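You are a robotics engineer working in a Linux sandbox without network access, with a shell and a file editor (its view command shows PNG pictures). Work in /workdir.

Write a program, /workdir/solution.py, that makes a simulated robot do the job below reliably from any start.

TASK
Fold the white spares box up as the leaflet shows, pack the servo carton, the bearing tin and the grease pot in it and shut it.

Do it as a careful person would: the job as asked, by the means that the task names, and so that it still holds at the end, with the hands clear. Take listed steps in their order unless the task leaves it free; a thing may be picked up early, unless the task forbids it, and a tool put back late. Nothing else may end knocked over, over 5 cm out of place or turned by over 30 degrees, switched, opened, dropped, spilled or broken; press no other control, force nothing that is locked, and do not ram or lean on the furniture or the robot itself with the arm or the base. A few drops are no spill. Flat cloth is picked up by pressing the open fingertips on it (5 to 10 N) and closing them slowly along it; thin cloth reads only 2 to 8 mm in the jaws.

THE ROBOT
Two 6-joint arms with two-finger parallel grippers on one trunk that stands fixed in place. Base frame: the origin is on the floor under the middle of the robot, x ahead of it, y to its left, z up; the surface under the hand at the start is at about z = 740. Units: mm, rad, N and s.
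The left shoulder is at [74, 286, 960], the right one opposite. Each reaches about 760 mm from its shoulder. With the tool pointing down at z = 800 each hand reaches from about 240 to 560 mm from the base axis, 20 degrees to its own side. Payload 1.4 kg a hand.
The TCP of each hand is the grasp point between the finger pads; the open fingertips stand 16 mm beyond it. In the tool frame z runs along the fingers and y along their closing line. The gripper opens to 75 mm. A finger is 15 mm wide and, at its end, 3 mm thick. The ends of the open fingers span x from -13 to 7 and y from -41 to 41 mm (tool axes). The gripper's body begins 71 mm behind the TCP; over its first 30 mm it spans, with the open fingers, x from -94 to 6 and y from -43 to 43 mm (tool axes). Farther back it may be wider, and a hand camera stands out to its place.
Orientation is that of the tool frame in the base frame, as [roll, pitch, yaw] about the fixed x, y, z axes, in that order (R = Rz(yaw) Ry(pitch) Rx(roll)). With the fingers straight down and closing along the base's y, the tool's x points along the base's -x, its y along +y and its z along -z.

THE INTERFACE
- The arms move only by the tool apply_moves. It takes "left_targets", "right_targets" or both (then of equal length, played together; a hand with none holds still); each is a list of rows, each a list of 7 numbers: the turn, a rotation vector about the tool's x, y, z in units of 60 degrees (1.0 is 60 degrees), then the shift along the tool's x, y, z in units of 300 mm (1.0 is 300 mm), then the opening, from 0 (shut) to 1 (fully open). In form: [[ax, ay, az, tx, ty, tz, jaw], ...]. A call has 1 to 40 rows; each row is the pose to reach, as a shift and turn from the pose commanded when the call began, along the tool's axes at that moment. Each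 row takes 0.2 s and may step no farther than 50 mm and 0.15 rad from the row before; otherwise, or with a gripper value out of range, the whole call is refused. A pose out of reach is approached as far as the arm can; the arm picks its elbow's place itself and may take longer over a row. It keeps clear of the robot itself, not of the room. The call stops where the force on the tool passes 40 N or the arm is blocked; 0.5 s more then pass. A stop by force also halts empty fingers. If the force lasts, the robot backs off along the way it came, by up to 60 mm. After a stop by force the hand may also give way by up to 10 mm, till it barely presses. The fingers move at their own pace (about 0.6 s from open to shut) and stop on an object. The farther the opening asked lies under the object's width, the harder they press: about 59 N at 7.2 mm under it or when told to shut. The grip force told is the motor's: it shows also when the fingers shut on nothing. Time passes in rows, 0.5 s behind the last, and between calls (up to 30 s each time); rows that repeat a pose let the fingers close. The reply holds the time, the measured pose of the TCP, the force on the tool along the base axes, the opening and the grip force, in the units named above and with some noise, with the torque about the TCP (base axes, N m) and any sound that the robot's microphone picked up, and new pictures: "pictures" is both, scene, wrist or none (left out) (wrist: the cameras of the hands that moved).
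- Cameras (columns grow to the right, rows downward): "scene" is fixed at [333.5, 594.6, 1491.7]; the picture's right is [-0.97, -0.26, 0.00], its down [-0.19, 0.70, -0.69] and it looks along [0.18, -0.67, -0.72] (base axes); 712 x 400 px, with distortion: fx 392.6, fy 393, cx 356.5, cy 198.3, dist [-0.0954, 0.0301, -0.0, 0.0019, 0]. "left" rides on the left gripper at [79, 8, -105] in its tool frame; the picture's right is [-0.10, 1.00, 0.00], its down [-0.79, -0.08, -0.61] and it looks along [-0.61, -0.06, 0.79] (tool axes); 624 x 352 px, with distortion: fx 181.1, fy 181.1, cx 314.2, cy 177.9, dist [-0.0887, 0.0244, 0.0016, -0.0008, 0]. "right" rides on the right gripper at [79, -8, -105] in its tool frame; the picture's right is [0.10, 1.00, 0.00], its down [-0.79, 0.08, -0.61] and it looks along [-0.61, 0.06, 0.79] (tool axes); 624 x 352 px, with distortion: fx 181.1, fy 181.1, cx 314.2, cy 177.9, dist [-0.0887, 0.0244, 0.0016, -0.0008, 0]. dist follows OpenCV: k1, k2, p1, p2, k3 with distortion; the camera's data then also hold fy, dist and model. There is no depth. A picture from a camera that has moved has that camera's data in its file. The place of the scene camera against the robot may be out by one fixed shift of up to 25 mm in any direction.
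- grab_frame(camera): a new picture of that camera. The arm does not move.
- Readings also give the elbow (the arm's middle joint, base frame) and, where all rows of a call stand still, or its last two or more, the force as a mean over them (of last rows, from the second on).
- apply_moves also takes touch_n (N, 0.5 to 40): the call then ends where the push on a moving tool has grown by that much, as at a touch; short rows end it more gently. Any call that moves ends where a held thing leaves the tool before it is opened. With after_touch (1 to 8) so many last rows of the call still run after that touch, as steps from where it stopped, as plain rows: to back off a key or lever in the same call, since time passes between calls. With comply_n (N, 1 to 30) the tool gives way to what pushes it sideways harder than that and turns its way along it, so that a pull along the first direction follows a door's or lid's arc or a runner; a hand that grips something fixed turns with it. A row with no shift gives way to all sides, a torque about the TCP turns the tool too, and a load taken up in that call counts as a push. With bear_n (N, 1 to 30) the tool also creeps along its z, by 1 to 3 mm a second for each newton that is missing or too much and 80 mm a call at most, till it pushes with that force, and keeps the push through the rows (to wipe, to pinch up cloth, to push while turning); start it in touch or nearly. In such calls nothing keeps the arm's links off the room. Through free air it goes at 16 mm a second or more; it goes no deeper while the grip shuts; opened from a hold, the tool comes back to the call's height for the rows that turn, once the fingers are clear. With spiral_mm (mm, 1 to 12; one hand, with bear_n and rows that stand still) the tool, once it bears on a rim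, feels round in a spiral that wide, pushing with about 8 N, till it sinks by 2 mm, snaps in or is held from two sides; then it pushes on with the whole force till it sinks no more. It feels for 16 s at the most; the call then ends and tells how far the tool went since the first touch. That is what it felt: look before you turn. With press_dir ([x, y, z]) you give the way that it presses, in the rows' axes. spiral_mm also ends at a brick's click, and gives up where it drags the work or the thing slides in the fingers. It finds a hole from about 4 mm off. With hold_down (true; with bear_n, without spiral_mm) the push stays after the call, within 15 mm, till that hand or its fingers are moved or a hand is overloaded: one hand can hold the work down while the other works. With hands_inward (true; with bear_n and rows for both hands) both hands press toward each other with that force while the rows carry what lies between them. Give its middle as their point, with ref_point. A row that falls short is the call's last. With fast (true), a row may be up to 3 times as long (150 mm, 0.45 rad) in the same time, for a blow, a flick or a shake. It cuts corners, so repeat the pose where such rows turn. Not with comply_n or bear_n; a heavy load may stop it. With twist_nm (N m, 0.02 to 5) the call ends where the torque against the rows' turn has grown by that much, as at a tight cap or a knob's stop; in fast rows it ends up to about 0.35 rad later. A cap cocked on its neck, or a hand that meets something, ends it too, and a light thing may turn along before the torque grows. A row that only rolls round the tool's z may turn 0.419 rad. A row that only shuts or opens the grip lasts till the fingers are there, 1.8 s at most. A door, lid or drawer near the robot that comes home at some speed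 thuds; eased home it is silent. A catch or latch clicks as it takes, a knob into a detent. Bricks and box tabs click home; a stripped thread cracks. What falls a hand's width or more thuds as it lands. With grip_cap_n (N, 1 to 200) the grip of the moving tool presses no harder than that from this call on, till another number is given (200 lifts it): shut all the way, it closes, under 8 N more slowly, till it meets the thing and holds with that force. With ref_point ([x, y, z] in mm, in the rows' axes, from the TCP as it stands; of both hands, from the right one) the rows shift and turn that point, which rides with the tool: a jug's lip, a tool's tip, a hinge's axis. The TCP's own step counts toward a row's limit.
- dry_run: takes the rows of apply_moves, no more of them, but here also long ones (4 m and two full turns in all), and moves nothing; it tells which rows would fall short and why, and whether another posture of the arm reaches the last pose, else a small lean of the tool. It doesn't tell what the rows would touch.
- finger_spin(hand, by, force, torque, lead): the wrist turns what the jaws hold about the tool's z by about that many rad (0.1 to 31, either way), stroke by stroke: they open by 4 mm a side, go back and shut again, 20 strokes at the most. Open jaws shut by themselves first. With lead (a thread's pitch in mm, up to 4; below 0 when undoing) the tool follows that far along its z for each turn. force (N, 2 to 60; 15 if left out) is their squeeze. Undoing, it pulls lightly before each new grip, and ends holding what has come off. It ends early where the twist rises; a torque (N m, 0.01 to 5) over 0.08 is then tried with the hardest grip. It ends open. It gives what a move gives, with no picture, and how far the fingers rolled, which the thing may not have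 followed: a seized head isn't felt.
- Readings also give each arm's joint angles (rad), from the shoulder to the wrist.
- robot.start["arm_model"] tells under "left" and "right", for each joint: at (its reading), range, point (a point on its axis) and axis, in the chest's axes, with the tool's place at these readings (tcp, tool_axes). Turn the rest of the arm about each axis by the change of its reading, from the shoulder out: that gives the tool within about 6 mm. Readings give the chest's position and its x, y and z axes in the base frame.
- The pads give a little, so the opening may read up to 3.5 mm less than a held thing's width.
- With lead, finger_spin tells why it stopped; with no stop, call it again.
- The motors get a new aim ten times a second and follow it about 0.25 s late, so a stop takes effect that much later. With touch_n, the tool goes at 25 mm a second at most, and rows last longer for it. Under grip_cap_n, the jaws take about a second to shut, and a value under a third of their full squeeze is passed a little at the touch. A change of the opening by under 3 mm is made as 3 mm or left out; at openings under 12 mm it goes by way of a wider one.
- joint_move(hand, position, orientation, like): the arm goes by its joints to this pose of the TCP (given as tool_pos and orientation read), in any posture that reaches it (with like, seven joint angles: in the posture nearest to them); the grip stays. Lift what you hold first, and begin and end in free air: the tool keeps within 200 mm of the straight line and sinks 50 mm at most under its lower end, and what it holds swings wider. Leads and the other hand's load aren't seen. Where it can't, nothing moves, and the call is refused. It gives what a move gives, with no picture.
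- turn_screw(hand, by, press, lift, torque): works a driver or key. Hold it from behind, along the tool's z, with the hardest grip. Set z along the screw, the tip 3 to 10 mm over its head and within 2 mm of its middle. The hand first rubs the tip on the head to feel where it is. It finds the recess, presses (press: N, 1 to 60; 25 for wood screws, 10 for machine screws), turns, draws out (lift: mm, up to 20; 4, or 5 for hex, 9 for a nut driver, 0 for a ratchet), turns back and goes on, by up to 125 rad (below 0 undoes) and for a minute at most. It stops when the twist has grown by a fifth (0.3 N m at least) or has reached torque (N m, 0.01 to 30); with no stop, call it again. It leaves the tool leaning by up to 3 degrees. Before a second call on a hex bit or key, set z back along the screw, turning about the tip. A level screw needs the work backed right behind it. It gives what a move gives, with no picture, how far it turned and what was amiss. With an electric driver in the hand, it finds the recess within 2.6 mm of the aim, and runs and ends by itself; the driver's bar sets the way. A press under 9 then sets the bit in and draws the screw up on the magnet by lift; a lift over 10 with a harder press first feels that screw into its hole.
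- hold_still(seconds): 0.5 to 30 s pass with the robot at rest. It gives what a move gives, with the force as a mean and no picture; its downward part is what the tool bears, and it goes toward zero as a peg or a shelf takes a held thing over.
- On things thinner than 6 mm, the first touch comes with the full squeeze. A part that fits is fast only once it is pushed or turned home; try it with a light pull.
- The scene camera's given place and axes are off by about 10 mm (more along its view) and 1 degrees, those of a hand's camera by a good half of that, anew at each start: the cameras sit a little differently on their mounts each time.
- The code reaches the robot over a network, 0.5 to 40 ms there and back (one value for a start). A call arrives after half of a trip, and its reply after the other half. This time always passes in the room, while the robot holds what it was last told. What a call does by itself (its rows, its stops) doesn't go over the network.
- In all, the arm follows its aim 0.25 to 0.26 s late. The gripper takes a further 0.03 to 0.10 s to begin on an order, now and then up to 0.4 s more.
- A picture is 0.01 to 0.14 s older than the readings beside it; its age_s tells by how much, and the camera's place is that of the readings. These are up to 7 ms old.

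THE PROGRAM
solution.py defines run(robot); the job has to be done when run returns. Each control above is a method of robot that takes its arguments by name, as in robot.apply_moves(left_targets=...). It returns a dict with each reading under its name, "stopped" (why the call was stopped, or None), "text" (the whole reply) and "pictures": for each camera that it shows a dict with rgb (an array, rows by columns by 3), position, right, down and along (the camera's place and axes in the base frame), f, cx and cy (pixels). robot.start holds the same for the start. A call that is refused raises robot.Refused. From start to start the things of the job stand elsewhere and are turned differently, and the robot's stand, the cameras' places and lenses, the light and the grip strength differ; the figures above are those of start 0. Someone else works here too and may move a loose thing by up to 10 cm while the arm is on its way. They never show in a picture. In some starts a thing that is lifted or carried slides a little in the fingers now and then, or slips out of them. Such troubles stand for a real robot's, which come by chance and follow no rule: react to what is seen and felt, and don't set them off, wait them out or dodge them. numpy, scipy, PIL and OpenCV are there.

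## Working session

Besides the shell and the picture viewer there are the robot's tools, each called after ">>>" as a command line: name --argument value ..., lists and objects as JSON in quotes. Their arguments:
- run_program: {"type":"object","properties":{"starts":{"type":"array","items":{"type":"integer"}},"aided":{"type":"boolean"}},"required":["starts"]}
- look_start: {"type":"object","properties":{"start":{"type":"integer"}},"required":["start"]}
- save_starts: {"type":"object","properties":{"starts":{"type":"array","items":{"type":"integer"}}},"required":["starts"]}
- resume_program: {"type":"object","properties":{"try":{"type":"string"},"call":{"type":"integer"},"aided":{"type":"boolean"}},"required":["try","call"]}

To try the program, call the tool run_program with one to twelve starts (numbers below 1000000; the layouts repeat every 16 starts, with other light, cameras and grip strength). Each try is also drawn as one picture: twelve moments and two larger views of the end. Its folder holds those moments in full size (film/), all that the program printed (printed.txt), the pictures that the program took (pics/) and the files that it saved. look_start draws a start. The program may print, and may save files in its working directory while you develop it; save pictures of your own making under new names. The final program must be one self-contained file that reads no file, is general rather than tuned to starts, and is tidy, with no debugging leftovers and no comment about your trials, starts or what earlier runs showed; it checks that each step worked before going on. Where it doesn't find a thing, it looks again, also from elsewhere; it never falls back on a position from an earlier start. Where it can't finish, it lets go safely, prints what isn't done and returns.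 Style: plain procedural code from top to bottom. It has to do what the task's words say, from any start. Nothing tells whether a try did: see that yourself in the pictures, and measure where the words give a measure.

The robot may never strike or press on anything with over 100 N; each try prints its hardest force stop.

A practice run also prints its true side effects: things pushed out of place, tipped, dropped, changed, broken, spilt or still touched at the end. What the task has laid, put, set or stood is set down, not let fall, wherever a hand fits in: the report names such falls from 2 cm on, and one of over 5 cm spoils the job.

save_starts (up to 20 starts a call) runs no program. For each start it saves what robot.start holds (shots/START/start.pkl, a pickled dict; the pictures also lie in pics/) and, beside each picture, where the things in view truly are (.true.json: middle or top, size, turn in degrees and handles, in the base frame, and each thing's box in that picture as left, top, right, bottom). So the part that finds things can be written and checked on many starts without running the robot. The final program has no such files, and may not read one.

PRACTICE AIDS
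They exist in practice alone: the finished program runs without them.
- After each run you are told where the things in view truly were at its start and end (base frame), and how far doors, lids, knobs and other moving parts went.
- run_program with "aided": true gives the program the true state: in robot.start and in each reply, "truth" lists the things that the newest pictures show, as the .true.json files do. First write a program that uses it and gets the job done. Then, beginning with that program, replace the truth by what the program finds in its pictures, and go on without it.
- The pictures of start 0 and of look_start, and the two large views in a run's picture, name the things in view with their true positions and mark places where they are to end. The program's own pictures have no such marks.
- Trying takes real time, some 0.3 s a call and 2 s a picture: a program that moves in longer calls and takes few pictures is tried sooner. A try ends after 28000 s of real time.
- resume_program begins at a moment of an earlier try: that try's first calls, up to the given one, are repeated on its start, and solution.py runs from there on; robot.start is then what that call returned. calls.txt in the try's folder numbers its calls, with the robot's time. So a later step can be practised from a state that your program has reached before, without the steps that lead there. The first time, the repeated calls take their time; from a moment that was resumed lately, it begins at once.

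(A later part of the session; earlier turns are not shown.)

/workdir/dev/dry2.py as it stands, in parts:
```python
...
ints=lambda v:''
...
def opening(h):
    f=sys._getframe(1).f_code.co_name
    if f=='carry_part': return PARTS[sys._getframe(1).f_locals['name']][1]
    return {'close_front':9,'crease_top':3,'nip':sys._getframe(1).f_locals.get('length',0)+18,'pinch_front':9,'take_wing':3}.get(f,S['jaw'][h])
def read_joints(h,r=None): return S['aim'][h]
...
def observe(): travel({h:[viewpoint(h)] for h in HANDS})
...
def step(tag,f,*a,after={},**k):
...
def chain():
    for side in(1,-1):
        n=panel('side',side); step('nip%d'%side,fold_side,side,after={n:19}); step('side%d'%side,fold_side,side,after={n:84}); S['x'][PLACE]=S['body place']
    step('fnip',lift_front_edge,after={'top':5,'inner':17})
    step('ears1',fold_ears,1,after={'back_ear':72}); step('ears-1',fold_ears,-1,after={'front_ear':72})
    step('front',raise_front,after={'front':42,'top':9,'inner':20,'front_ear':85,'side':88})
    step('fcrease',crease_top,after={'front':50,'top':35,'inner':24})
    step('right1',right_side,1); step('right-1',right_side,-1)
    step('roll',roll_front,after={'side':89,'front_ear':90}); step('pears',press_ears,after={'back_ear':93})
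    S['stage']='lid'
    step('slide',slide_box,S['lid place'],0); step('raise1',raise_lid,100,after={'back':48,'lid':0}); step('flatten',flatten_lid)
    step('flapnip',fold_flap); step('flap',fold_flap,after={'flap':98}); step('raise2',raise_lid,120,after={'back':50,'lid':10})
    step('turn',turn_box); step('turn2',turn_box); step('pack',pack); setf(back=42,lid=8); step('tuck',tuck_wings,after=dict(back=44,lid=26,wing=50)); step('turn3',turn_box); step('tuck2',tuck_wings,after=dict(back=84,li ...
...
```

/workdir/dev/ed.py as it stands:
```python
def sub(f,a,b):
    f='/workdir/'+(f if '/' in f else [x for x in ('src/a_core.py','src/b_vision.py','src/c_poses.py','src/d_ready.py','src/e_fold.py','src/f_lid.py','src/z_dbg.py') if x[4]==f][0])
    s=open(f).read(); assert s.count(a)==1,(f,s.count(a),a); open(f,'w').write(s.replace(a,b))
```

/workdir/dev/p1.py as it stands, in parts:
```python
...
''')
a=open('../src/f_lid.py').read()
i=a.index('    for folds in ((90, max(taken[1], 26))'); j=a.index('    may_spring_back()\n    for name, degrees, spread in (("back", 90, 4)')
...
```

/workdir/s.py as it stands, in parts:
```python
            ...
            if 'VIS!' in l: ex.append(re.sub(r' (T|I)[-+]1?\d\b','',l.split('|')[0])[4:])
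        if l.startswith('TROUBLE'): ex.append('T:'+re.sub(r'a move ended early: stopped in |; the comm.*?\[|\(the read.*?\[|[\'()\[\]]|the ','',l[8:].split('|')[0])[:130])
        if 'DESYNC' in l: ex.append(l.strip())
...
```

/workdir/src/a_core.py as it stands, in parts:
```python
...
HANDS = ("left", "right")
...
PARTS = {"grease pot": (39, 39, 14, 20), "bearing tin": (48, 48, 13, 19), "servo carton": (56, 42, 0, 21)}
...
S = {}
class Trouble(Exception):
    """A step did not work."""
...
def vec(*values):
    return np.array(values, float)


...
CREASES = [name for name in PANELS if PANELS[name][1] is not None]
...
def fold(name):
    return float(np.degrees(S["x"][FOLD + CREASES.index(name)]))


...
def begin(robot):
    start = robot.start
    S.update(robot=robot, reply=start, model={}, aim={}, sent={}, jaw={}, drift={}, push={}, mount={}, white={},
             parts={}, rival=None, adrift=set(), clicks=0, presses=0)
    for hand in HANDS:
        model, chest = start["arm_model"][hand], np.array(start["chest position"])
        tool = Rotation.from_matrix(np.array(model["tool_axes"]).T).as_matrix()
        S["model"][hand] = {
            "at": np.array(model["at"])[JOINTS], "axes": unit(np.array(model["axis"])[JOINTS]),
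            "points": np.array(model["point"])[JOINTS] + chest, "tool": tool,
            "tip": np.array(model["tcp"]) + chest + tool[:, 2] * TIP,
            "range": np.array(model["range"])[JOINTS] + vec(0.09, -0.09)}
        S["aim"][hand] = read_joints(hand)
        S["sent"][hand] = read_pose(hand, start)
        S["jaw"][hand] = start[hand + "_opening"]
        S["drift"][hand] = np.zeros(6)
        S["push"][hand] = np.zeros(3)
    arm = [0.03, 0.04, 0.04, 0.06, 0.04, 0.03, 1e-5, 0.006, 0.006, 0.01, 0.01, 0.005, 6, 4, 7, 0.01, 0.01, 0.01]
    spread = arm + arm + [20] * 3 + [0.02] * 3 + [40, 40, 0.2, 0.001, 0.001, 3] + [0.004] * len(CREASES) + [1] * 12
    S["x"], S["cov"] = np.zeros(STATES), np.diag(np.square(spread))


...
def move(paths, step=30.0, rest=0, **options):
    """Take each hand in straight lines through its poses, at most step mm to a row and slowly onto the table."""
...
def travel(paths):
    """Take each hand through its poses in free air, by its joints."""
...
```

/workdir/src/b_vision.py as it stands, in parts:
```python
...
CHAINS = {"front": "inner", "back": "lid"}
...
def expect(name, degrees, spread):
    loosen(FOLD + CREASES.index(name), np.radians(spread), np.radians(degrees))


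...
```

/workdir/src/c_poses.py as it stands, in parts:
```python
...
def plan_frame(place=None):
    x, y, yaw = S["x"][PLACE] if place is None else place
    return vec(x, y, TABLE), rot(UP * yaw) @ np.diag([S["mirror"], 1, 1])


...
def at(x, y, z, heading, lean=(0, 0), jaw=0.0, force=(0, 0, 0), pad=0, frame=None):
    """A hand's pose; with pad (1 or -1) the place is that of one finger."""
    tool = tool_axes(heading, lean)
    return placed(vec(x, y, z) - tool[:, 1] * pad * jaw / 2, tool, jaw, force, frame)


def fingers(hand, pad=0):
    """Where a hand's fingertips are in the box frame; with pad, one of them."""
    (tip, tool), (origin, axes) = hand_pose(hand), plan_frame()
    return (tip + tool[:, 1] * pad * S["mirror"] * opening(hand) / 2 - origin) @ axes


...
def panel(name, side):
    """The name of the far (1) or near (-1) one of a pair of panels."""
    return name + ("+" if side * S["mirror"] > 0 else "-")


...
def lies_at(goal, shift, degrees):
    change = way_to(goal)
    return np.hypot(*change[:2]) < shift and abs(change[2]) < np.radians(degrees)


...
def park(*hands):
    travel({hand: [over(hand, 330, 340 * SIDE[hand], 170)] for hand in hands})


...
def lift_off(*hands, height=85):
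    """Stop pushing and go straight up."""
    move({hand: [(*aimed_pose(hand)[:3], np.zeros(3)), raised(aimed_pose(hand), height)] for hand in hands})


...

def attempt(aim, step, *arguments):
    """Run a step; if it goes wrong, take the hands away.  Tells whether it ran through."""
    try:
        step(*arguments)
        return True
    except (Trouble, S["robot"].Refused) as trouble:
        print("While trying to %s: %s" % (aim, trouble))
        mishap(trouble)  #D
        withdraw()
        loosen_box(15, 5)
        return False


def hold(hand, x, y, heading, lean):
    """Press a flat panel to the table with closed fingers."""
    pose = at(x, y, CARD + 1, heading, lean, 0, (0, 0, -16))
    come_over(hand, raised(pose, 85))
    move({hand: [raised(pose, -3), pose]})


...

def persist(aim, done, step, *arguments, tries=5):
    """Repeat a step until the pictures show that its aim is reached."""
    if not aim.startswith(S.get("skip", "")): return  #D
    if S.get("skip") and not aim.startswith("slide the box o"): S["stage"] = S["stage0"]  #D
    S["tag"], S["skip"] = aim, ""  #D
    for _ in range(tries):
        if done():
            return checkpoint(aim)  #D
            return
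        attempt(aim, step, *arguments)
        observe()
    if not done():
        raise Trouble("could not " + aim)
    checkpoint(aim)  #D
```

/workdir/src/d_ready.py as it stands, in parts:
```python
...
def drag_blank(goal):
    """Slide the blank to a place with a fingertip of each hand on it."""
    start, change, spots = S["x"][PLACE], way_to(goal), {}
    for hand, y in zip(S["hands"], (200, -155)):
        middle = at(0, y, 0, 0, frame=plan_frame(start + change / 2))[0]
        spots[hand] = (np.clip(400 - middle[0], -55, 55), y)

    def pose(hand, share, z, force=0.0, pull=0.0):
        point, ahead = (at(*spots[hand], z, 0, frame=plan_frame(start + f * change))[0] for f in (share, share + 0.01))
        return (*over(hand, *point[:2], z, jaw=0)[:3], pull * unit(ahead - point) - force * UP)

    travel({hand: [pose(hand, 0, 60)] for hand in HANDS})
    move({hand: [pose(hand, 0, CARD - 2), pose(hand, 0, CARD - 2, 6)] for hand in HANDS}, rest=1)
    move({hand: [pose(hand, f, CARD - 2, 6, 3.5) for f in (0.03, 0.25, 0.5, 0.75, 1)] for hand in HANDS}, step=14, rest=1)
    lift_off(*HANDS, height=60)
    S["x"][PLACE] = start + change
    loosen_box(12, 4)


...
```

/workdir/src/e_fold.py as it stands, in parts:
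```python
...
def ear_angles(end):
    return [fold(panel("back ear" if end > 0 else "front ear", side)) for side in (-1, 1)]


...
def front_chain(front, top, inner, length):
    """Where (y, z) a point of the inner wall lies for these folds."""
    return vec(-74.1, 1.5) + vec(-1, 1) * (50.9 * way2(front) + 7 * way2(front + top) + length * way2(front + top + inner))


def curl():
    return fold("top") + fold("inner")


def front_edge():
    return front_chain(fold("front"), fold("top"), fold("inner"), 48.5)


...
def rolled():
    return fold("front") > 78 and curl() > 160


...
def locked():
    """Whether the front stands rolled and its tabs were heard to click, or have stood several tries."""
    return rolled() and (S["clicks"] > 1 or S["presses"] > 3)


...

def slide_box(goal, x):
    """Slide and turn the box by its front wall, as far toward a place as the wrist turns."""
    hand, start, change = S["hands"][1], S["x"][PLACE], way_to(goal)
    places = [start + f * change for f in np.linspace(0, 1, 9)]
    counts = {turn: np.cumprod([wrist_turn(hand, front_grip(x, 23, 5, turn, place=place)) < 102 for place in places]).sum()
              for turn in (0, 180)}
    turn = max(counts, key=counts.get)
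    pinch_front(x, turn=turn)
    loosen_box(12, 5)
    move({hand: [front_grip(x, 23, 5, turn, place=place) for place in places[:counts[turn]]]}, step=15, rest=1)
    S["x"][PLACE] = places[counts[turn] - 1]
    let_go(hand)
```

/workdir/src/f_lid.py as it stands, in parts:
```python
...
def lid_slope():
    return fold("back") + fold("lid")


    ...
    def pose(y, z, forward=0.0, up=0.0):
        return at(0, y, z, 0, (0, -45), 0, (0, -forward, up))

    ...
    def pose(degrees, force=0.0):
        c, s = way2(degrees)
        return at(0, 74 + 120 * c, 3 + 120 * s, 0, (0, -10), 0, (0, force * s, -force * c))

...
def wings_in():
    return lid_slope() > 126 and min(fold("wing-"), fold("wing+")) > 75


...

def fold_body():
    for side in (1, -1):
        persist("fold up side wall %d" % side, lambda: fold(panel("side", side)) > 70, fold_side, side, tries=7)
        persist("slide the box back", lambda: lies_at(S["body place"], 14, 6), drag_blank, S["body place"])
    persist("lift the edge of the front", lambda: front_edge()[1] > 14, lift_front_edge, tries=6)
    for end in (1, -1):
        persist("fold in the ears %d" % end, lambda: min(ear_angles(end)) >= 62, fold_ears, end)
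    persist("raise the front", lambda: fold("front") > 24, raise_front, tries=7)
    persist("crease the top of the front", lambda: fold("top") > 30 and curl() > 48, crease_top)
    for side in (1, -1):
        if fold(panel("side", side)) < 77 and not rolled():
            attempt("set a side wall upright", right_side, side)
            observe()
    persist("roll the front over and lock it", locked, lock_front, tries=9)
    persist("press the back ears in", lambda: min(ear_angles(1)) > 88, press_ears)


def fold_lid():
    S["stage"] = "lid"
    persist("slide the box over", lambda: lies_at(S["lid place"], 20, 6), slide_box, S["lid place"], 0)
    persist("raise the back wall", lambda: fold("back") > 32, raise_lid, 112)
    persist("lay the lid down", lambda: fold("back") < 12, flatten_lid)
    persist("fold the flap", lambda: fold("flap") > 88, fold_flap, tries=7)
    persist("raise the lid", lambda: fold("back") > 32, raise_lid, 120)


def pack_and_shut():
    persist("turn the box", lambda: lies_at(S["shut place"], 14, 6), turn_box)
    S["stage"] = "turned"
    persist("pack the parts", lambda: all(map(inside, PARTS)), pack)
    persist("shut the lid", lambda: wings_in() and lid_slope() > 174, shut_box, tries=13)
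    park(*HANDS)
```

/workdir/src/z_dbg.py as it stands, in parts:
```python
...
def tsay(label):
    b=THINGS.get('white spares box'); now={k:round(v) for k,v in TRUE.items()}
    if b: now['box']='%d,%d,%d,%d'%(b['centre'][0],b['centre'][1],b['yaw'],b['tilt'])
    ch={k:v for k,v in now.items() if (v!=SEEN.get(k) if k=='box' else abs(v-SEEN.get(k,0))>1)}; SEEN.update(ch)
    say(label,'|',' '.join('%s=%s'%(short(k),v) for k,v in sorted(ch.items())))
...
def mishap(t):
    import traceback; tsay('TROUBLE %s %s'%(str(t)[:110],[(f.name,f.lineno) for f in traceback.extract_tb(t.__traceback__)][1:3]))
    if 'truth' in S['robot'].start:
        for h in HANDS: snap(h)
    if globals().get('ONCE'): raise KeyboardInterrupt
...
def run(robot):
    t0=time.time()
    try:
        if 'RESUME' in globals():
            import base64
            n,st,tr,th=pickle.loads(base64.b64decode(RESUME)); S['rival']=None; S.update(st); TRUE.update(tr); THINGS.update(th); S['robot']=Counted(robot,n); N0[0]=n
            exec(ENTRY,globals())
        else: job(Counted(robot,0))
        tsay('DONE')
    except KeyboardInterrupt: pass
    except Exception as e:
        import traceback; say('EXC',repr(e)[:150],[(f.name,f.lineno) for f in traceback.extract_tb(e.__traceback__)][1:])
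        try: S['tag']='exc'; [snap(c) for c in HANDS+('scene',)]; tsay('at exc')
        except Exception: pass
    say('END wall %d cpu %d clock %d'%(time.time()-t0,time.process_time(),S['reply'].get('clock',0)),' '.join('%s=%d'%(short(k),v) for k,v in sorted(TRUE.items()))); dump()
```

```bash
cd /workdir/dev && python3 - <<'EOF'
from ed import sub
sub('b','''    ranges = [np.arange(max(middle - reach * spread, 0), min(middle + reach * spread, 1.65 if CREASES[i] in CHAINS else 2.3), step)
              for i, middle, spread in zip(chain, centre, spreads)]''','''    ranges = [np.arange(*np.clip(middle + reach * spread * vec(-1, 1), *SWINGS.get(CREASES[i], (0, 2.3))), step)
              for i, middle, spread in zip(chain, centre, spreads)]''')
sub('b','''CHAINS = {"front": "inner", "back": "lid"}
''','''CHAINS = {"front": "inner", "back": "lid"}
SWINGS = {"front": (0, 1.65), "back": (0, 1.6), "inner": (-0.7, 2.3), "lid": (0, 1.7)}
''')
sub('e','''    move({hand: [pose(wall, first)]}, rest=4, grip_cap_n=30)''','''    move({hand: [pose(wall, first)]}, rest=4, grip_cap_n=200)''')
sub('e','''            tsay("  %d wall %d push %.1f j%.1f" % (slope, wall, push, opening(hand)))  #D''','''            tsay("  %d wall %d r%.1f push %.1f j%.1f" % (slope, wall, np.hypot(y, z), push, opening(hand)))  #D''')
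sub('e','''    tsay("  clamped %s j%.1f" % (ints(fingers(hand)), opening(hand)))  #D
''','''    tsay("  clamped %s j%.1f" % (ints(fingers(hand)), opening(hand)))  #D
    expect("front", wall, 15)
    expect("inner", fold("inner"), 12)
    if np.hypot(*fingers(hand)[1:] - front_chain(0, 0, 0, -57.9)) > 54.5:
        raise Trouble("the fingers did not get down to the top's crease")
''')
sub('e','''(("front", 42, 15), ("top", 46, 6), ("inner", 14, 20))''','''(("front", 42, 0), ("top", 46, 6), ("inner", 14, 12))''')
sub('e','''    move({hand: [pose(44, 100, 36)]}, rest=2, grip_cap_n=200)''','''    move({hand: [pose(44, 100, 36)]}, rest=2)''')
EOF
cd ..; sed -n '1,/CK fold up side wall 1/p' runs/066_start3/out.txt | grep -v "^!! \|measure\|seen\|grasp" | sed "s/a move ended early: //" | cut -c1-150 | tail -32; cd dev; python3 dry2.py -1 535 150 nip side;  python3 dry2.py 1 524 150 nip side
```

```text
  shut w65.0 in-15.8 F1,-1,22 | box=352,-29,161,0
  up w46.0 | box=343,-27,161,0 S-=50
OBS t199 554/617 err -2,-1,0 S--3 | box=339,-25,162,0 S-=26
TROUBLE row 12 (row 12: the arm would meet the robot's body; short by 4.0 mm and 0.017 rad) [('fold_side', 1458), ('hold', 1012)] | box=342,-33,162,0
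OBS t219 560/615 err -2,1,0 S--3 | box=340,-33,162,0
TROUBLE row 13 (row 13: the arm would meet the robot's body; short by 14.0 mm and 0.052 rad) [('fold_side', 1458), ('hold', 1012)] | box=343,-41,162,0
OBS t238 569/616 err -1,1,0  | box=341,-41,162,0
TROUBLE row 13 (row 13: the arm would meet the robot's body; short by 14.0 mm and 0.052 rad) [('fold_side', 1458), ('hold', 1012)] | box=344,-48,162,0
OBS t257 564/615 err -2,1,0  | box=343,-48,162,0
  touch 52,4 off 5.9 | box=345,-55,162,0
  aim 41 m97 l0.0 got 38 40,15 | S-=40
  aim 56 m95 l0.4 got 50 33,23 | S-=52
  aim 68 m98 l1.0 got 60 25,29 | S-=62
  aim 78 m104 l0.5 got 71 17,33 | S-=73
  aim 89 m109 l0.3 got 84 5,35 | S-=86
  aim 102 m110 l0.1 got 94 -2,35 | S-=94
  aim 112 m118 l0.1 got 103 -7,35 | S-=103
  aim 121 m126 l0.0 got 114 -14,33 | S-=115
  aim 132 m130 l0.0 got 128 -21,28 | S-=130
  aim 146 m130 l0.0 got 133 -23,26 | BE-=-2 FE-=-2 S-=135
  aim 148 m144 l0.0 got 135 -24,25 | BE-=-4 FE-=-4 S-=137
  aim 148 m159 l0.0 got 136 -24,25 | 
  aim 148 m172 l0.0 got 136 -24,25 | 
  aim 148 m185 l0.0 got 136 -24,25 | BE-=-6 FE-=-6
  aim 148 m198 l0.0 got 136 -24,25 | 
  aim 148 m210 l0.0 got 137 -25,25 | 
  aim 148 m222 l0.0 got 137 -25,25 | BE-=-8 FE-=-8
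  aim 148 m232 l0.0 got 137 -25,24 | S-=139
  aim 148 m243 l0.0 got 137 -25,25 | 
  aim 148 m254 l0.0 got 137 -25,25 | 
OBS t310 601/665 err -1,1,-1  | BE-=-1 box=344,-55,162,0 FE-=-1 S-=83
CK fold up side wall 1 211
nip1         16s 
nip1/obs      4s 
side1        29s 
side1/obs     3s 
nip-1        16s beam=17(C:lbox)
nip-1/obs     3s 
side-1       29s beam=20(C:lbox)
side-1/obs    3s 
nip1         16s 
nip1/obs      4s 
side1        29s beam=24(C:rcam)
side1/obs     3s 
nip-1        16s beam=7(C:rbox@nip:26<fold_side:88)
nip-1/obs     3s 
side-1       29s beam=9(C:rbox@bend_over:56<fold_side:91)
side-1/obs    3s 
```

```bash
cd /workdir/dev && for sub in '' 'hold(other, -55 * side, crease[1] - 15 * side, -70, (14 * side, 22 * side))=>hold(other, -50 * side, crease[1] - 20 * side, -80, (8 * side, 24 * side))' 'hold(other, -55 * side, crease[1] - 15 * side, -70, (14 * side, 22 * side))=>hold(other, -50 * side, crease[1] - 25 * side, -85, (8 * side, 26 * side))'; do echo "-- $sub" | cut -c70-; for m in 1 -1; do SUB="$sub" ARMS=70 python3 dry2.py $m 515 150 side1 | head -1; done;  SUB="$sub" ARMS=70 python3 dry2.py 1 700 250 side1 | head -1; done; grep -h plan ../runs/066_*/out.txt
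```

```text
side1        29s arms=51(body/j5) beam=16(C:rcam)
side1        29s arms=51(j5/body) beam=16(C:lcam)
side1        29s arms=51(body/j5) lean=-5(l@bend_over:55<fold_side:91)
 * side))=>hold(other, -50 * side, crease[1] - 20 * side, -80, (8 * side, 24 * side))
side1        30s arms=43(body/j5@braced:138<bend_over:63)
side1        30s arms=43(j5/body@braced:138<bend_over:63)
side1        30s arms=44(body/j5@braced:138<bend_over:63) lean=-5(l@bend_over:55<fold_side:91)
 * side))=>hold(other, -50 * side, crease[1] - 25 * side, -85, (8 * side, 26 * side))
side1        30s arms=53(body/j5)
side1        30s arms=53(j5/body)
side1        30s arms=54(body/j5) lean=-5(l@bend_over:55<fold_side:91)
plan 109,596 ['385,30,20', '396,30,20', '385,-60,0', '420,0,-90']
plan 198,624 ['385,30,20', '396,30,20', '385,-60,0', '420,0,-90']
plan 105,528 ['350,30,20', '385,30,20', '385,-60,0', '420,0,-90']
plan 290,716 ['390,30,20', '396,30,20', '390,-60,0', '420,0,-90']
plan 191,524 ['346,-30,160', '381,-30,160', '384,60,180', '419,0,270']
plan 244,680 ['385,30,20', '396,30,20', '385,-60,0', '420,0,-90']
plan 296,728 ['396,30,20', '396,30,20', '396,-60,0', '420,0,-90']
plan 283,612 ['385,30,20', '396,30,20', '385,-60,0', '420,0,-90']
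```

```bash
cd /workdir/dev && python3 - <<'EOF'
from ed import sub
sub('e','hold(other, -55 * side, crease[1] - 15 * side, -70, (14 * side, 22 * side))','hold(other, -50 * side, crease[1] - 25 * side, -85, (8 * side, 26 * side))')
sub('d','''    for hand, y in zip(S["hands"], (200, -155)):
        middle = at(0, y, 0, 0, frame=plan_frame(start + change / 2))[0]
        spots[hand] = (np.clip(400 - middle[0], -55, 55), y)
''','''    for hand, y in zip(S["hands"], (200, -155 if front_edge()[1] < 7 else 0)):
        middle = at(0, y, 0, 0, frame=plan_frame(start + change / 2))[0]
        spots[hand] = (np.clip(400 - middle[0], -55, 55) if y else -10, y)
''')
sub('d','''    travel({hand: [pose(hand, 0, 60)] for hand in HANDS})''','''    travel({hand: [pose(hand, 0, 110)] for hand in HANDS})''')
sub('d','''    lift_off(*HANDS, height=60)''','''    lift_off(*HANDS, height=110)''')
sub('c','''        attempt(aim, step, *arguments)
        observe()
''','''        if S["place"] is not None and not lies_at(S["place"], 36, 12):
            attempt("slide the box back", slide_box if locked() else drag_blank, S["place"])
        else:
            attempt(aim, step, *arguments)
        observe()
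''')
sub('c','tries=5):','tries=7):')
sub('a','rival=None,','rival=None, place=None,')
sub('e','def slide_box(goal, x):','def slide_box(goal, x=0):')
s=open('../src/f_lid.py').read()
a=s.index('def fold_body'); 
s=s[:a]+'''def fold_body():
    S["place"] = S["blank place"]
    for side in (1, -1):
        persist("fold up side wall %d" % side, lambda: fold(panel("side", side)) > 70, fold_side, side, tries=10)
        S["place"] = S["body place"]
        persist("slide the box back", lambda: lies_at(S["place"], 14, 6), drag_blank, S["place"])
    persist("lift the edge of the front", lambda: front_edge()[1] > 14, lift_front_edge)
    for end in (1, -1):
        persist("fold in the ears %d" % end, lambda: min(ear_angles(end)) >= 62, fold_ears, end)
    persist("raise the front", lambda: fold("front") > 24, raise_front)
    persist("crease the top of the front", lambda: fold("top") > 30 and curl() > 48, crease_top)
    for side in (1, -1):
        if fold(panel("side", side)) < 77 and not rolled():
            attempt("set a side wall upright", right_side, side)
            observe()
    persist("roll the front over and lock it", locked, lock_front, tries=12)
    persist("press the back ears in", lambda: min(ear_angles(1)) > 88, press_ears)


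def fold_lid():
    S["stage"], S["place"] = "lid", S["lid place"]
    persist("slide the box over", lambda: lies_at(S["place"], 20, 6), slide_box, S["place"])
    persist("raise the back wall", lambda: fold("back") > 32, raise_lid, 112)
    persist("lay the lid down", lambda: fold("back") < 12, flatten_lid)
    persist("fold the flap", lambda: fold("flap") > 88, fold_flap, tries=10)
    persist("raise the lid", lambda: fold("back") > 32, raise_lid, 120)


def pack_and_shut():
    S["place"] = None
    persist("turn the box", lambda: lies_at(S["shut place"], 14, 6), turn_box)
    S["stage"], S["place"] = "turned", S["shut place"]
    persist("pack the parts", lambda: all(map(inside, PARTS)), pack)
    S["place"] = None
    persist("shut the lid", lambda: wings_in() and lid_slope() > 174, shut_box, tries=13)
    park(*HANDS)
'''
open('../src/f_lid.py','w').write(s)
sub('z',"S['rival']=None; S.update(st)","S['rival']=S['place']=None; S['tuck depth']=440; S.update(st)")
sub('z',"    if 'truth' in S['robot'].start:\n        for h","    if True:\n        for h")
s=open('dry2.py').read()
s=s.replace("    step('fcrease'","    step('drag',drag_blank,S['body place']+vec(30,-60,.2)); step('drag2',drag_blank,S['body place'])\n    step('fcrease'").replace("'crease_top':3,","'crease_top':3,")
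open('dry2.py','w').write(s)
EOF
python3 dry2.py 1 700 250 side drag fcrease| grep -v "s $"; python3 dry2.py -1 524 150 side drag fcrease | grep -v "s $"; cat ../mk.sh
```

```text
side1        30s lean=-5(l@bend_over:55<fold_side:91)
side-1       29s arms=25(C:wrist/j5#1/3@braced:138<bend_over:63) beam=24(C:rbox)
drag          9s lean=-1(r@drag_blank:89<chain:124) arms=30(j5/j5@drag_blank:91<chain:124)
drag/obs      2s lean=-1(r@observe:28<chain:124) joint=7(r4@observe:28<chain:124)
drag2        10s arms=28(C:j5/j5#2/11@drag_blank:91<chain:124) lean=-1(r@lift_off:92<drag_blank:92)
fcrease      21s r:tab+=-5(fback@crease_top:220<chain:125) r:inner=-9(fback@crease_top:220<chain:125)
side-1       29s arms=25(C:j5/wrist#1/3@braced:138<bend_over:63) beam=9(C:lbox@bend_over:56<fold_side:91)
drag          9s arms=29(j5/j5@drag_blank:89<chain:124) lean=-7(l@drag_blank:91<chain:124)
drag2         9s lean=-13(l@drag_blank:89<chain:124) arms=34(j5/j5@drag_blank:91<chain:124)
fcrease      21s beam=25(C:rcam) l:tab-=-5(fback@crease_top:220<chain:125) l:inner=-9(fback@crease_top:220<chain:125)
#!/bin/bash
# dev build; print() of the job is silenced (goes to out.txt by mishap)
cd /workdir; cat src/[a-z]_*.py > solution.py; echo "print=lambda *a:None" >> solution.py; for a in "$@"; do echo "$a" >> solution.py; done; python -m py_compile solution.py
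```

```bash
cd /workdir/dev && python3 - <<'EOF'
from ed import sub
sub('e','''        hold(other, -50 * side, crease[1] - 25 * side, -85, (8 * side, 26 * side))''','''        hold(other, *((-50, -25, -85, (8, 26)) if side > 0 else (55, -37, -70, (-14, -22))))''')
sub('d','(200, -155 if front_edge()[1] < 7 else 0)','(200, -155) if front_edge()[1] < 7 else (235, 0)')
EOF
python3 dry2.py 1 700 250 side drag | grep -v "s $"; python3 dry2.py -1 524 150 side drag | grep -v "s $"; cd ..; ./mk.sh
```

```text
side1        30s lean=-5(l@bend_over:55<fold_side:91)
side-1       29s beam=24(C:rbox)
drag          9s lean=-1(r@drag_blank:89<chain:124)
drag/obs      2s lean=-1(r@observe:28<chain:124) joint=7(r4@observe:28<chain:124)
drag2         9s lean=-1(r@lift_off:92<drag_blank:92)
side-1       29s beam=9(C:lbox@bend_over:56<fold_side:91)
drag          9s lean=-7(l@drag_blank:91<chain:124)
drag2         9s lean=-13(l@drag_blank:89<chain:124)
```

>>> run_program --starts '[16,17,18,19,22,23,24,26,27,28,30,31]' --aided true

```text
start 16: the program ran to its end; ended at 1081 s after 654 calls; force stops 2, the hardest at 40 N; side effects: none; picture: runs/067_start16/film.png
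truly, at the start (base frame, mm): white spares box middle [419.0, -33.0, 741.0], turned 28.0 degrees; servo carton middle [520.0, -328.0, 750.0], turned 93.0 degrees; white spares box inside top [418.0, -32.0, 743.0], turned 28.0 degrees; bearing tin middle [435.0, -282.0, 749.0], turned -64.0 degrees; grease pot middle [580.0, -243.0, 750.0], turned -107.0 degrees; white spares box left back ear middle [269.0, -2.0, 741.0], turned to 0.0 degrees (shut 90.0, open 0.0); white spares box left lid wing middle [232.0, 90.0, 741.0], turned to 0.0 degrees (shut 90.0, open 0.0); white spares box back wall middle [372.0, 55.0, 741.0], turned to -0.0 degrees (shut 90.0, open 0.0); white spares box left side middle [316.0, -89.0, 741.0], turned to 0.0 degrees (shut 90.0, open 0.0); white spares box lid middle [327.0, 138.0, 741.0], turned to -0.0 degrees (shut 90.0, open 0.0); white spares box left front ear middle [364.0, -177.0, 741.0], turned to -0.0 degrees (shut 90.0, open 0.0); white spares box lid flap middle [284.0, 217.0, 741.0], turned to 0.0 degrees (shut 90.0, open 0.0); white spares box right back ear middle [475.0, 110.0, 741.0], turned to 0.0 degrees (shut 90.0, open 0.0); white spares box front wall middle [467.0, -121.0, 741.0], turned to -0.0 degrees (shut 90.0, open 0.0); white spares box inner wall middle [494.0, -171.0, 741.0], turned to -0.0 degrees (shut 90.0, open 0.0); white spares box right lid wing middle [419.0, 191.0, 741.0], turned to 0.0 degrees (shut 90.0, open 0.0)
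truly, at the end (base frame, mm): white spares box middle [440.0, -36.0, 741.0], turned -95.0 degrees; white spares box right side middle [432.0, -127.0, 767.0], turned to 90.0 degrees (shut 90.0, open 0.0); white spares box left side middle [448.0, 55.0, 767.0], turned to 90.0 degrees (shut 90.0, open 0.0); white spares box left front ear middle [375.0, 32.0, 767.0], turned to 89.6 degrees (shut 90.0, open 0.0); white spares box wall top middle [369.0, -30.0, 793.0], turned to 82.8 degrees (shut 90.0, open 0.0); white spares box front wall middle [366.0, -30.0, 767.0], turned to 89.5 degrees (shut 90.0, open 0.0); white spares box inner wall middle [373.0, -30.0, 768.0], turned to 96.4 degrees (shut 90.0, open 0.0); white spares box lid middle [445.0, -37.0, 789.0], turned to 92.3 degrees (shut 90.0, open 0.0); white spares box back wall middle [514.0, -42.0, 767.0], turned to 90.7 degrees (shut 90.0, open 0.0)
truly, parts that move: white spares box left back ear turns from 90 (shut) to 0 (open) degrees: 0 at the start, -23.4 to 172 on the way, 98.7 at the end; white spares box left lid wing turns from 90 (shut) to 0 (open) degrees: 0 at the start, 0 to 91.7 on the way, 88 at the end; white spares box back wall turns from 90 (shut) to 0 (open) degrees: -0 at the start, -0.3 to 90.7 on the way, 90.7 at the end; white spares box left side turns from 90 (shut) to 0 (open) degrees: 0 at the start, 0 to 144.7 on the way, 90 at the end; white spares box lid turns from 90 (shut) to 0 (open) degrees: -0 at the start, -0.2 to 92.3 on the way, 92.3 at the end; white spares box left front ear turns from 90 (shut) to 0 (open) degrees: -0 at the start, -23.4 to 145.7 on the way, 89.6 at the end; white spares box lid flap turns from 90 (shut) to 0 (open) degrees: 0 at the start,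 0 to 167.7 on the way, 98.5 at the end; white spares box right back ear turns from 90 (shut) to 0 (open) degrees: 0 at the start, -8 to 172 on the way, 98.8 at the end

start 17: the program ran to its end; ended at 1293 s after 803 calls; force stops 0; side effects: none; picture: runs/067_start17/film.png
truly, at the start (base frame, mm): white spares box middle [431.0, 132.0, 741.0], turned 1.0 degrees; servo carton middle [405.0, -156.0, 750.0], turned 145.0 degrees; white spares box inside top [431.0, 134.0, 743.0], turned 1.0 degrees; bearing tin middle [570.0, -155.0, 749.0], turned 97.0 degrees; grease pot middle [615.0, -75.0, 750.0], turned -112.0 degrees; white spares box left side middle [314.0, 129.0, 741.0], turned to -0.0 degrees (shut 90.0, open 0.0); white spares box left back ear middle [311.0, 228.0, 741.0], turned to 0.0 degrees (shut 90.0, open 0.0); white spares box back wall middle [428.0, 232.0, 741.0], turned to -0.0 degrees (shut 90.0, open 0.0); white spares box left front ear middle [316.0, 29.0, 741.0], turned to -0.0 degrees (shut 90.0, open 0.0); white spares box front wall middle [433.0, 32.0, 741.0], turned to -0.0 degrees (shut 90.0, open 0.0); white spares box left lid wing middle [319.0, 327.0, 741.0], turned to 0.0 degrees (shut 90.0, open 0.0); white spares box inner wall middle [435.0, -25.0, 741.0], turned to -0.0 degrees (shut 90.0, open 0.0); white spares box wall top middle [434.0, 3.0, 741.0], turned to -0.0 degrees (shut 90.0, open 0.0); white spares box lid middle [426.0, 326.0, 741.0], turned to -0.0 degrees (shut 90.0, open 0.0); white spares box right side middle [548.0, 135.0, 741.0], turned to 0.0 degrees (shut 90.0, open 0.0); white spares box right back ear middle [545.0, 234.0, 741.0], turned to 0.0 degrees (shut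 90.0, open 0.0)
truly, at the end (base frame, mm): white spares box middle [401.0, -15.0, 741.0], turned -105.0 degrees; servo carton middle [419.0, -89.0, 753.0], turned 167.0 degrees; white spares box inside top [402.0, -16.0, 743.0], turned -105.0 degrees; bearing tin middle [444.0, 4.0, 752.0], turned 77.0 degrees; grease pot middle [439.0, -43.0, 753.0], turned -136.0 degrees; white spares box left lid wing middle [545.0, 49.0, 848.0], turned to 49.7 degrees (shut 90.0, open 0.0); white spares box right lid wing middle [494.0, -143.0, 848.0], turned to 49.7 degrees (shut 90.0, open 0.0); white spares box right side middle [376.0, -108.0, 767.0], turned to 79.8 degrees (shut 90.0, open 0.0); white spares box left side middle [425.0, 77.0, 767.0], turned to 80.8 degrees (shut 90.0, open 0.0); white spares box right back ear middle [450.0, -99.0, 772.0], turned to 93.6 degrees (shut 90.0, open 0.0); white spares box left back ear middle [483.0, 32.0, 771.0], turned to 96.1 degrees (shut 90.0, open 0.0); white spares box right front ear middle [309.0, -61.0, 772.0], turned to 78.8 degrees (shut 90.0, open 0.0); white spares box lid flap middle [535.0, -51.0, 911.0], turned to 92.4 degrees (shut 90.0, open 0.0); white spares box left front ear middle [341.0, 71.0, 771.0], turned to 70.9 degrees (shut 90.0, open 0.0); white spares box lid middle [532.0, -51.0, 840.0], turned to 28.3 degrees (shut 90.0, open 0.0); white spares box back wall middle [491.0, -39.0, 759.0], turned to 41.6 degrees (shut 90.0, open 0.0)
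truly, parts that move: white spares box left side turns from 90 (shut) to 0 (open) degrees: -0 at the start, -0 to 137.3 on the way, 80.8 at the end; white spares box left back ear turns from 90 (shut) to 0 (open) degrees: 0 at the start, -5.5 to 172 on the way, 96.1 at the end; white spares box back wall turns from 90 (shut) to 0 (open) degrees: -0 at the start, -0.5 to 86.2 on the way, 41.6 at the end; white spares box left front ear turns from 90 (shut) to 0 (open) degrees: -0 at the start, -5.6 to 145 on the way, 70.9 at the end; white spares box front wall turns from 90 (shut) to 0 (open) degrees: -0 at the start, -0.5 to 90.5 on the way, 2.8 at the end; white spares box left lid wing turns from 90 (shut) to 0 (open) degrees: 0 at the start, -0.6 to 86.4 on the way, 49.7 at the end; white spares box inner wall turns from 90 (shut) to 0 (open) degrees: -0 at the start, -0.3 to 107.8 on the way, 50.4 at the end; white spares box wall top turns from 90 (shut) to 0 (open) degrees: -0 at the start, -0.1 to 98.2 on the way, 42.1 at the end

start 18: the program ran to its end; ended at 1087 s after 651 calls; force stops 0; side effects: none; picture: runs/067_start18/film.png
truly, at the start (base frame, mm): white spares box middle [468.0, 12.0, 741.0], turned -21.0 degrees; servo carton middle [484.0, -246.0, 750.0], turned -7.0 degrees; white spares box inside top [468.0, 13.0, 743.0], turned -21.0 degrees; bearing tin middle [387.0, -313.0, 749.0], turned 52.0 degrees; grease pot middle [383.0, -173.0, 750.0], turned -117.0 degrees; white spares box left front ear middle [323.0, -41.0, 741.0], turned to -0.0 degrees (shut 90.0, open 0.0); white spares box left side middle [358.0, 53.0, 741.0], turned to 0.0 degrees (shut 90.0, open 0.0); white spares box left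 back ear middle [393.0, 146.0, 741.0], turned to 0.0 degrees (shut 90.0, open 0.0); white spares box front wall middle [433.0, -82.0, 741.0], turned to -0.0 degrees (shut 90.0, open 0.0); white spares box wall top middle [423.0, -109.0, 741.0], turned to -0.0 degrees (shut 90.0, open 0.0); white spares box inner wall middle [413.0, -135.0, 741.0], turned to -0.0 degrees (shut 90.0, open 0.0); white spares box back wall middle [503.0, 105.0, 741.0], turned to -0.0 degrees (shut 90.0, open 0.0); white spares box left lid wing middle [438.0, 234.0, 741.0], turned to 0.0 degrees (shut 90.0, open 0.0); white spares box right front ear middle [542.0, -123.0, 741.0], turned to -0.0 degrees (shut 90.0, open 0.0); white spares box right side middle [578.0, -29.0, 741.0], turned to 0.0 degrees (shut 90.0, open 0.0); white spares box lid middle [536.0, 194.0, 741.0], turned to 0.0 degrees (shut 90.0, open 0.0)
truly, at the end (base frame, mm): white spares box middle [440.0, -16.0, 741.0], turned -92.0 degrees; white spares box right side middle [436.0, -107.0, 767.0], turned to 90.1 degrees (shut 90.0, open 0.0); white spares box left side middle [444.0, 76.0, 767.0], turned to 90.1 degrees (shut 90.0, open 0.0); white spares box wall top middle [369.0, -13.0, 793.0], turned to 82.4 degrees (shut 90.0, open 0.0); white spares box front wall middle [366.0, -13.0, 767.0], turned to 89.5 degrees (shut 90.0, open 0.0); white spares box inner wall middle [373.0, -13.0, 768.0], turned to 96.7 degrees (shut 90.0, open 0.0); white spares box lid flap middle [381.0, -13.0, 764.0], turned to 102.1 degrees (shut 90.0, open 0.0); white spares box lid middle [444.0, -16.0, 789.0], turned to 92.5 degrees (shut 90.0, open 0.0); white spares box back wall middle [514.0, -19.0, 767.0], turned to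 90.8 degrees (shut 90.0, open 0.0)
truly, parts that move: white spares box left front ear turns from 90 (shut) to 0 (open) degrees: -0 at the start, -7.1 to 144 on the way, 89.6 at the end; white spares box left side turns from 90 (shut) to 0 (open) degrees: 0 at the start, 0 to 138 on the way, 90.1 at the end; white spares box left back ear turns from 90 (shut) to 0 (open) degrees: 0 at the start, -7.1 to 172 on the way, 99.4 at the end; white spares box front wall turns from 90 (shut) to 0 (open) degrees: -0 at the start, -2.4 to 91.2 on the way, 89.5 at the end; white spares box wall top turns from 90 (shut) to 0 (open) degrees: -0 at the start, -0.1 to 99.5 on the way, 82.4 at the end; white spares box inner wall turns from 90 (shut) to 0 (open) degrees: -0 at the start, -0.2 to 107.3 on the way, 96.7 at the end; white spares box back wall turns from 90 (shut) to 0 (open) degrees: -0 at the start, -0.1 to 90.8 on the way, 90.8 at the end; white spares box left lid wing turns from 90 (shut) to 0 (open) degrees: 0 at the start, -1.3 to 91.9 on the way, 88 at the end

start 19: the program ran to its end; ended at 1118 s after 682 calls; force stops 1, the hardest at 40 N; side effects: none; picture: runs/067_start19/film.png
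truly, at the start (base frame, mm): white spares box middle [337.0, 188.0, 741.0], turned -174.0 degrees; servo carton middle [273.0, -190.0, 750.0], turned -175.0 degrees; white spares box inside top [337.0, 186.0, 743.0], turned -174.0 degrees; bearing tin middle [467.0, -204.0, 749.0], turned 70.0 degrees; grease pot middle [190.0, -85.0, 750.0], turned 11.0 degrees; white spares box back wall middle [348.0, 89.0, 741.0], turned to -0.0 degrees (shut 90.0, open 0.0); white spares box lid flap middle [369.0, -94.0, 741.0], turned to 0.0 degrees (shut 90.0, open 0.0); white spares box right side middle [220.0, 175.0, 741.0], turned to 0.0 degrees (shut 90.0, open 0.0); white spares box right back ear middle [231.0, 76.0, 741.0], turned to 0.0 degrees (shut 90.0, open 0.0); white spares box right lid wing middle [253.0, -20.0, 741.0], turned to 0.0 degrees (shut 90.0, open 0.0); white spares box lid middle [358.0, -5.0, 741.0], turned to 0.0 degrees (shut 90.0, open 0.0); white spares box front wall middle [325.0, 287.0, 741.0], turned to -0.0 degrees (shut 90.0, open 0.0); white spares box left side middle [453.0, 201.0, 741.0], turned to 0.0 degrees (shut 90.0, open 0.0); white spares box left back ear middle [464.0, 103.0, 741.0], turned to 0.0 degrees (shut 90.0, open 0.0); white spares box right front ear middle [209.0, 274.0, 741.0], turned to -0.0 degrees (shut 90.0, open 0.0); white spares box wall top middle [322.0, 316.0, 741.0], turned to -0.0 degrees (shut 90.0, open 0.0)
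truly, at the end (base frame, mm): white spares box left side middle [443.0, 100.0, 767.0], turned to 90.0 degrees (shut 90.0, open 0.0); white spares box right side middle [444.0, -83.0, 767.0], turned to 90.0 degrees (shut 90.0, open 0.0); white spares box wall top middle [372.0, 8.0, 793.0], turned to 81.9 degrees (shut 90.0, open 0.0); white spares box front wall middle [369.0, 8.0, 767.0], turned to 89.5 degrees (shut 90.0, open 0.0); white spares box inner wall middle [376.0, 8.0, 768.0], turned to 97.2 degrees (shut 90.0, open 0.0); leaflet middle [628.0, 113.0, 873.0], turned -90.0 degrees; white spares box lid middle [448.0, 9.0, 789.0], turned to 92.6 degrees (shut 90.0, open 0.0); taped cardboard box middle [710.0, -320.0, 800.0], turned -94.0 degrees; white spares box back wall middle [517.0, 9.0, 767.0], turned to 90.7 degrees (shut 90.0, open 0.0)
truly, parts that move: white spares box back wall turns from 90 (shut) to 0 (open) degrees: -0 at the start, -0.1 to 90.7 on the way, 90.7 at the end; white spares box lid flap turns from 90 (shut) to 0 (open) degrees: 0 at the start, 0 to 171.4 on the way, 102.7 at the end; white spares box right side turns from 90 (shut) to 0 (open) degrees: 0 at the start, 0 to 139.2 on the way, 90 at the end; white spares box right back ear turns from 90 (shut) to 0 (open) degrees: 0 at the start, -9.5 to 172 on the way, 97.7 at the end; white spares box right lid wing turns from 90 (shut) to 0 (open) degrees: 0 at the start, 0 to 90.9 on the way, 88 at the end; white spares box lid turns from 90 (shut) to 0 (open) degrees: 0 at the start, -0.2 to 92.6 on the way, 92.6 at the end; white spares box front wall turns from 90 (shut) to 0 (open) degrees: -0 at the start, -2 to 91.3 on the way, 89.5 at the end; white spares box left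 side turns from 90 (shut) to 0 (open) degrees: 0 at the start, 0 to 138.2 on the way, 90 at the end

start 22: the program ran to its end; ended at 1241 s after 747 calls; force stops 1, the hardest at 40 N; side effects: spares box right dust is still touched; picture: runs/067_start22/film.png
truly, at the start (base frame, mm): white spares box middle [469.0, 227.0, 741.0], turned 27.0 degrees; servo carton middle [378.0, -34.0, 750.0], turned 97.0 degrees; white spares box inside top [469.0, 229.0, 743.0], turned 27.0 degrees; bearing tin middle [579.0, -124.0, 749.0], turned -90.0 degrees; grease pot middle [514.0, -204.0, 750.0], turned -162.0 degrees; white spares box left side middle [365.0, 175.0, 741.0], turned to 0.0 degrees (shut 90.0, open 0.0); white spares box left back ear middle [320.0, 264.0, 741.0], turned to 0.0 degrees (shut 90.0, open 0.0); white spares box left front ear middle [410.0, 85.0, 741.0], turned to -0.0 degrees (shut 90.0, open 0.0); white spares box left lid wing middle [286.0, 356.0, 741.0], turned to 0.0 degrees (shut 90.0, open 0.0); white spares box back wall middle [425.0, 316.0, 741.0], turned to -0.0 degrees (shut 90.0, open 0.0); white spares box front wall middle [514.0, 138.0, 741.0], turned to -0.0 degrees (shut 90.0, open 0.0); white spares box wall top middle [527.0, 112.0, 741.0], turned to -0.0 degrees (shut 90.0, open 0.0); white spares box inner wall middle [540.0, 87.0, 741.0], turned to -0.0 degrees (shut 90.0, open 0.0); white spares box lid middle [382.0, 401.0, 741.0], turned to 0.0 degrees (shut 90.0, open 0.0); white spares box right side middle [574.0, 280.0, 741.0], turned to 0.0 degrees (shut 90.0, open 0.0); white spares box right back ear middle [529.0, 368.0, 741.0], turned to 0.0 degrees (shut 90.0, open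 0.0)
truly, at the end (base frame, mm): white spares box middle [332.0, -122.0, 762.0], turned -44.0 degrees; servo carton middle [340.0, -177.0, 765.0], turned 103.0 degrees; white spares box inside top [333.0, -121.0, 764.0], turned -44.0 degrees; bearing tin middle [263.0, -115.0, 771.0], turned -113.0 degrees; grease pot middle [280.0, -77.0, 780.0], turned -113.0 degrees; white spares box right lid wing middle [458.0, -150.0, 883.0], turned to 47.1 degrees (shut 90.0, open 0.0); white spares box lid flap middle [379.0, -97.0, 953.0], turned to 96.6 degrees (shut 90.0, open 0.0); white spares box lid middle [396.0, -71.0, 891.0], turned to 30.0 degrees (shut 90.0, open 0.0); white spares box right back ear middle [425.0, -121.0, 795.0], turned to 88.8 degrees (shut 90.0, open 0.0); white spares box right side middle [396.0, -190.0, 780.0], turned to 88.8 degrees (shut 90.0, open 0.0); white spares box back wall middle [391.0, -65.0, 799.0], turned to 58.2 degrees (shut 90.0, open 0.0); white spares box left lid wing middle [314.0, -13.0, 901.0], turned to 50.1 degrees (shut 90.0, open 0.0); white spares box wall top middle [279.0, -182.0, 800.0], turned to 82.0 degrees (shut 90.0, open 0.0); white spares box left back ear middle [333.0, -33.0, 806.0], turned to 89.2 degrees (shut 90.0, open 0.0); white spares box inner wall middle [284.0, -174.0, 777.0], turned to 97.1 degrees (shut 90.0, open 0.0); white spares box front wall middle [279.0, -179.0, 774.0], turned to 89.5 degrees (shut 90.0, open 0.0)
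truly, parts that move: white spares box left side turns from 90 (shut) to 0 (open) degrees: 0 at the start, 0 to 140.4 on the way, 88.6 at the end; white spares box left back ear turns from 90 (shut) to 0 (open) degrees: 0 at the start, -12 to 172 on the way, 89.2 at the end; white spares box left front ear turns from 90 (shut) to 0 (open) degrees: -0 at the start, -12 to 145.4 on the way, 89.9 at the end; white spares box left lid wing turns from 90 (shut) to 0 (open) degrees: 0 at the start, 0 to 89.1 on the way, 50.1 at the end; white spares box back wall turns from 90 (shut) to 0 (open) degrees: -0 at the start, -0.1 to 85.8 on the way, 58.2 at the end; white spares box front wall turns from 90 (shut) to 0 (open) degrees: -0 at the start, -0.3 to 91.1 on the way, 89.5 at the end; white spares box wall top turns from 90 (shut) to 0 (open) degrees: -0 at the start, -0.1 to 97.1 on the way, 82 at the end; white spares box inner wall turns from 90 (shut) to 0 (open) degrees: -0 at the start, -0 to 108.2 on the way, 97.1 at the end

start 23: the program ran to its end; ended at 149 s after 102 calls; force stops 0; side effects: none; picture: runs/067_start23/film.png
truly, at the start (base frame, mm): white spares box middle [290.0, 185.0, 741.0], turned -12.0 degrees; servo carton middle [476.0, -71.0, 750.0], turned 76.0 degrees; white spares box inside top [291.0, 187.0, 743.0], turned -12.0 degrees; bearing tin middle [482.0, -259.0, 749.0], turned 123.0 degrees; grease pot middle [361.0, -94.0, 750.0], turned -64.0 degrees; white spares box inner wall middle [257.0, 32.0, 741.0], turned to -0.0 degrees (shut 90.0, open 0.0); white spares box wall top middle [263.0, 59.0, 741.0], turned to -0.0 degrees (shut 90.0, open 0.0); white spares box right front ear middle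 [384.0, 63.0, 741.0], turned to -0.0 degrees (shut 90.0, open 0.0); white spares box front wall middle [269.0, 88.0, 741.0], turned to -0.0 degrees (shut 90.0, open 0.0); white spares box right side middle [405.0, 160.0, 741.0], turned to 0.0 degrees (shut 90.0, open 0.0); white spares box back wall middle [311.0, 283.0, 741.0], turned to -0.0 degrees (shut 90.0, open 0.0); white spares box left side middle [176.0, 210.0, 741.0], turned to -0.0 degrees (shut 90.0, open 0.0); white spares box left front ear middle [155.0, 112.0, 741.0], turned to -0.0 degrees (shut 90.0, open 0.0); white spares box right back ear middle [425.0, 258.0, 741.0], turned to 0.0 degrees (shut 90.0, open 0.0); white spares box left back ear middle [197.0, 307.0, 741.0], turned to 0.0 degrees (shut 90.0, open 0.0); white spares box lid middle [331.0, 375.0, 741.0], turned to 0.0 degrees (shut 90.0, open 0.0)
truly, at the end (base frame, mm): white spares box middle [347.0, 44.0, 742.0], turned 13.0 degrees; servo carton middle [545.0, -242.0, 750.0], turned 4.0 degrees; white spares box inside top [347.0, 45.0, 743.0], turned 13.0 degrees; bearing tin middle [486.0, -296.0, 749.0], turned 120.0 degrees; grease pot middle [378.0, -300.0, 750.0], turned -100.0 degrees; white spares box right lid wing middle [409.0, 260.0, 742.0], turned to 0.4 degrees (shut 90.0, open 0.0); white spares box front wall middle [369.0, -54.0, 742.0], turned to -0.0 degrees (shut 90.0, open 0.0); white spares box lid middle [305.0, 233.0, 741.0], turned to 0.1 degrees (shut 90.0, open 0.0); white spares box wall top middle [375.0, -82.0, 742.0], turned to -0.1 degrees (shut 90.0, open 0.0); white spares box inner wall middle [381.0, -110.0, 742.0], turned to 0.1 degrees (shut 90.0, open 0.0); white spares box right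 back ear middle [440.0, 166.0, 742.0], turned to 0.1 degrees (shut 90.0, open 0.0); white spares box back wall middle [326.0, 141.0, 742.0], turned to -0.1 degrees (shut 90.0, open 0.0); white spares box left front ear middle [255.0, -79.0, 742.0], turned to 0.1 degrees (shut 90.0, open 0.0); white spares box lid flap middle [286.0, 321.0, 742.0], turned to 0.3 degrees (shut 90.0, open 0.0); white spares box right front ear middle [483.0, -28.0, 742.0], turned to 0.1 degrees (shut 90.0, open 0.0); white spares box left side middle [233.0, 18.0, 742.0], turned to 0.2 degrees (shut 90.0, open 0.0)
truly, parts that move: white spares box inner wall turns from 90 (shut) to 0 (open) degrees: -0 at the start, -0 to 0.2 on the way, 0.1 at the end; white spares box wall top turns from 90 (shut) to 0 (open) degrees: -0 at the start, -0.2 to -0 on the way, -0.1 at the end; white spares box right front ear turns from 90 (shut) to 0 (open) degrees: -0 at the start, -0 to 0.1 on the way, 0.1 at the end; white spares box front wall turns from 90 (shut) to 0 (open) degrees: -0 at the start, -0 to -0 on the way, -0 at the end; white spares box right side turns from 90 (shut) to 0 (open) degrees: 0 at the start, 0 to 0.1 on the way, 0.1 at the end; white spares box back wall turns from 90 (shut) to 0 (open) degrees: -0 at the start, -0.1 to -0 on the way, -0.1 at the end; white spares box left side turns from 90 (shut) to 0 (open) degrees: -0 at the start, -0 to 0.2 on the way, 0.2 at the end; white spares box left front ear turns from 90 (shut) to 0 (open) degrees: -0 at the start, -0 to 0.1 on the way, 0.1 at the end

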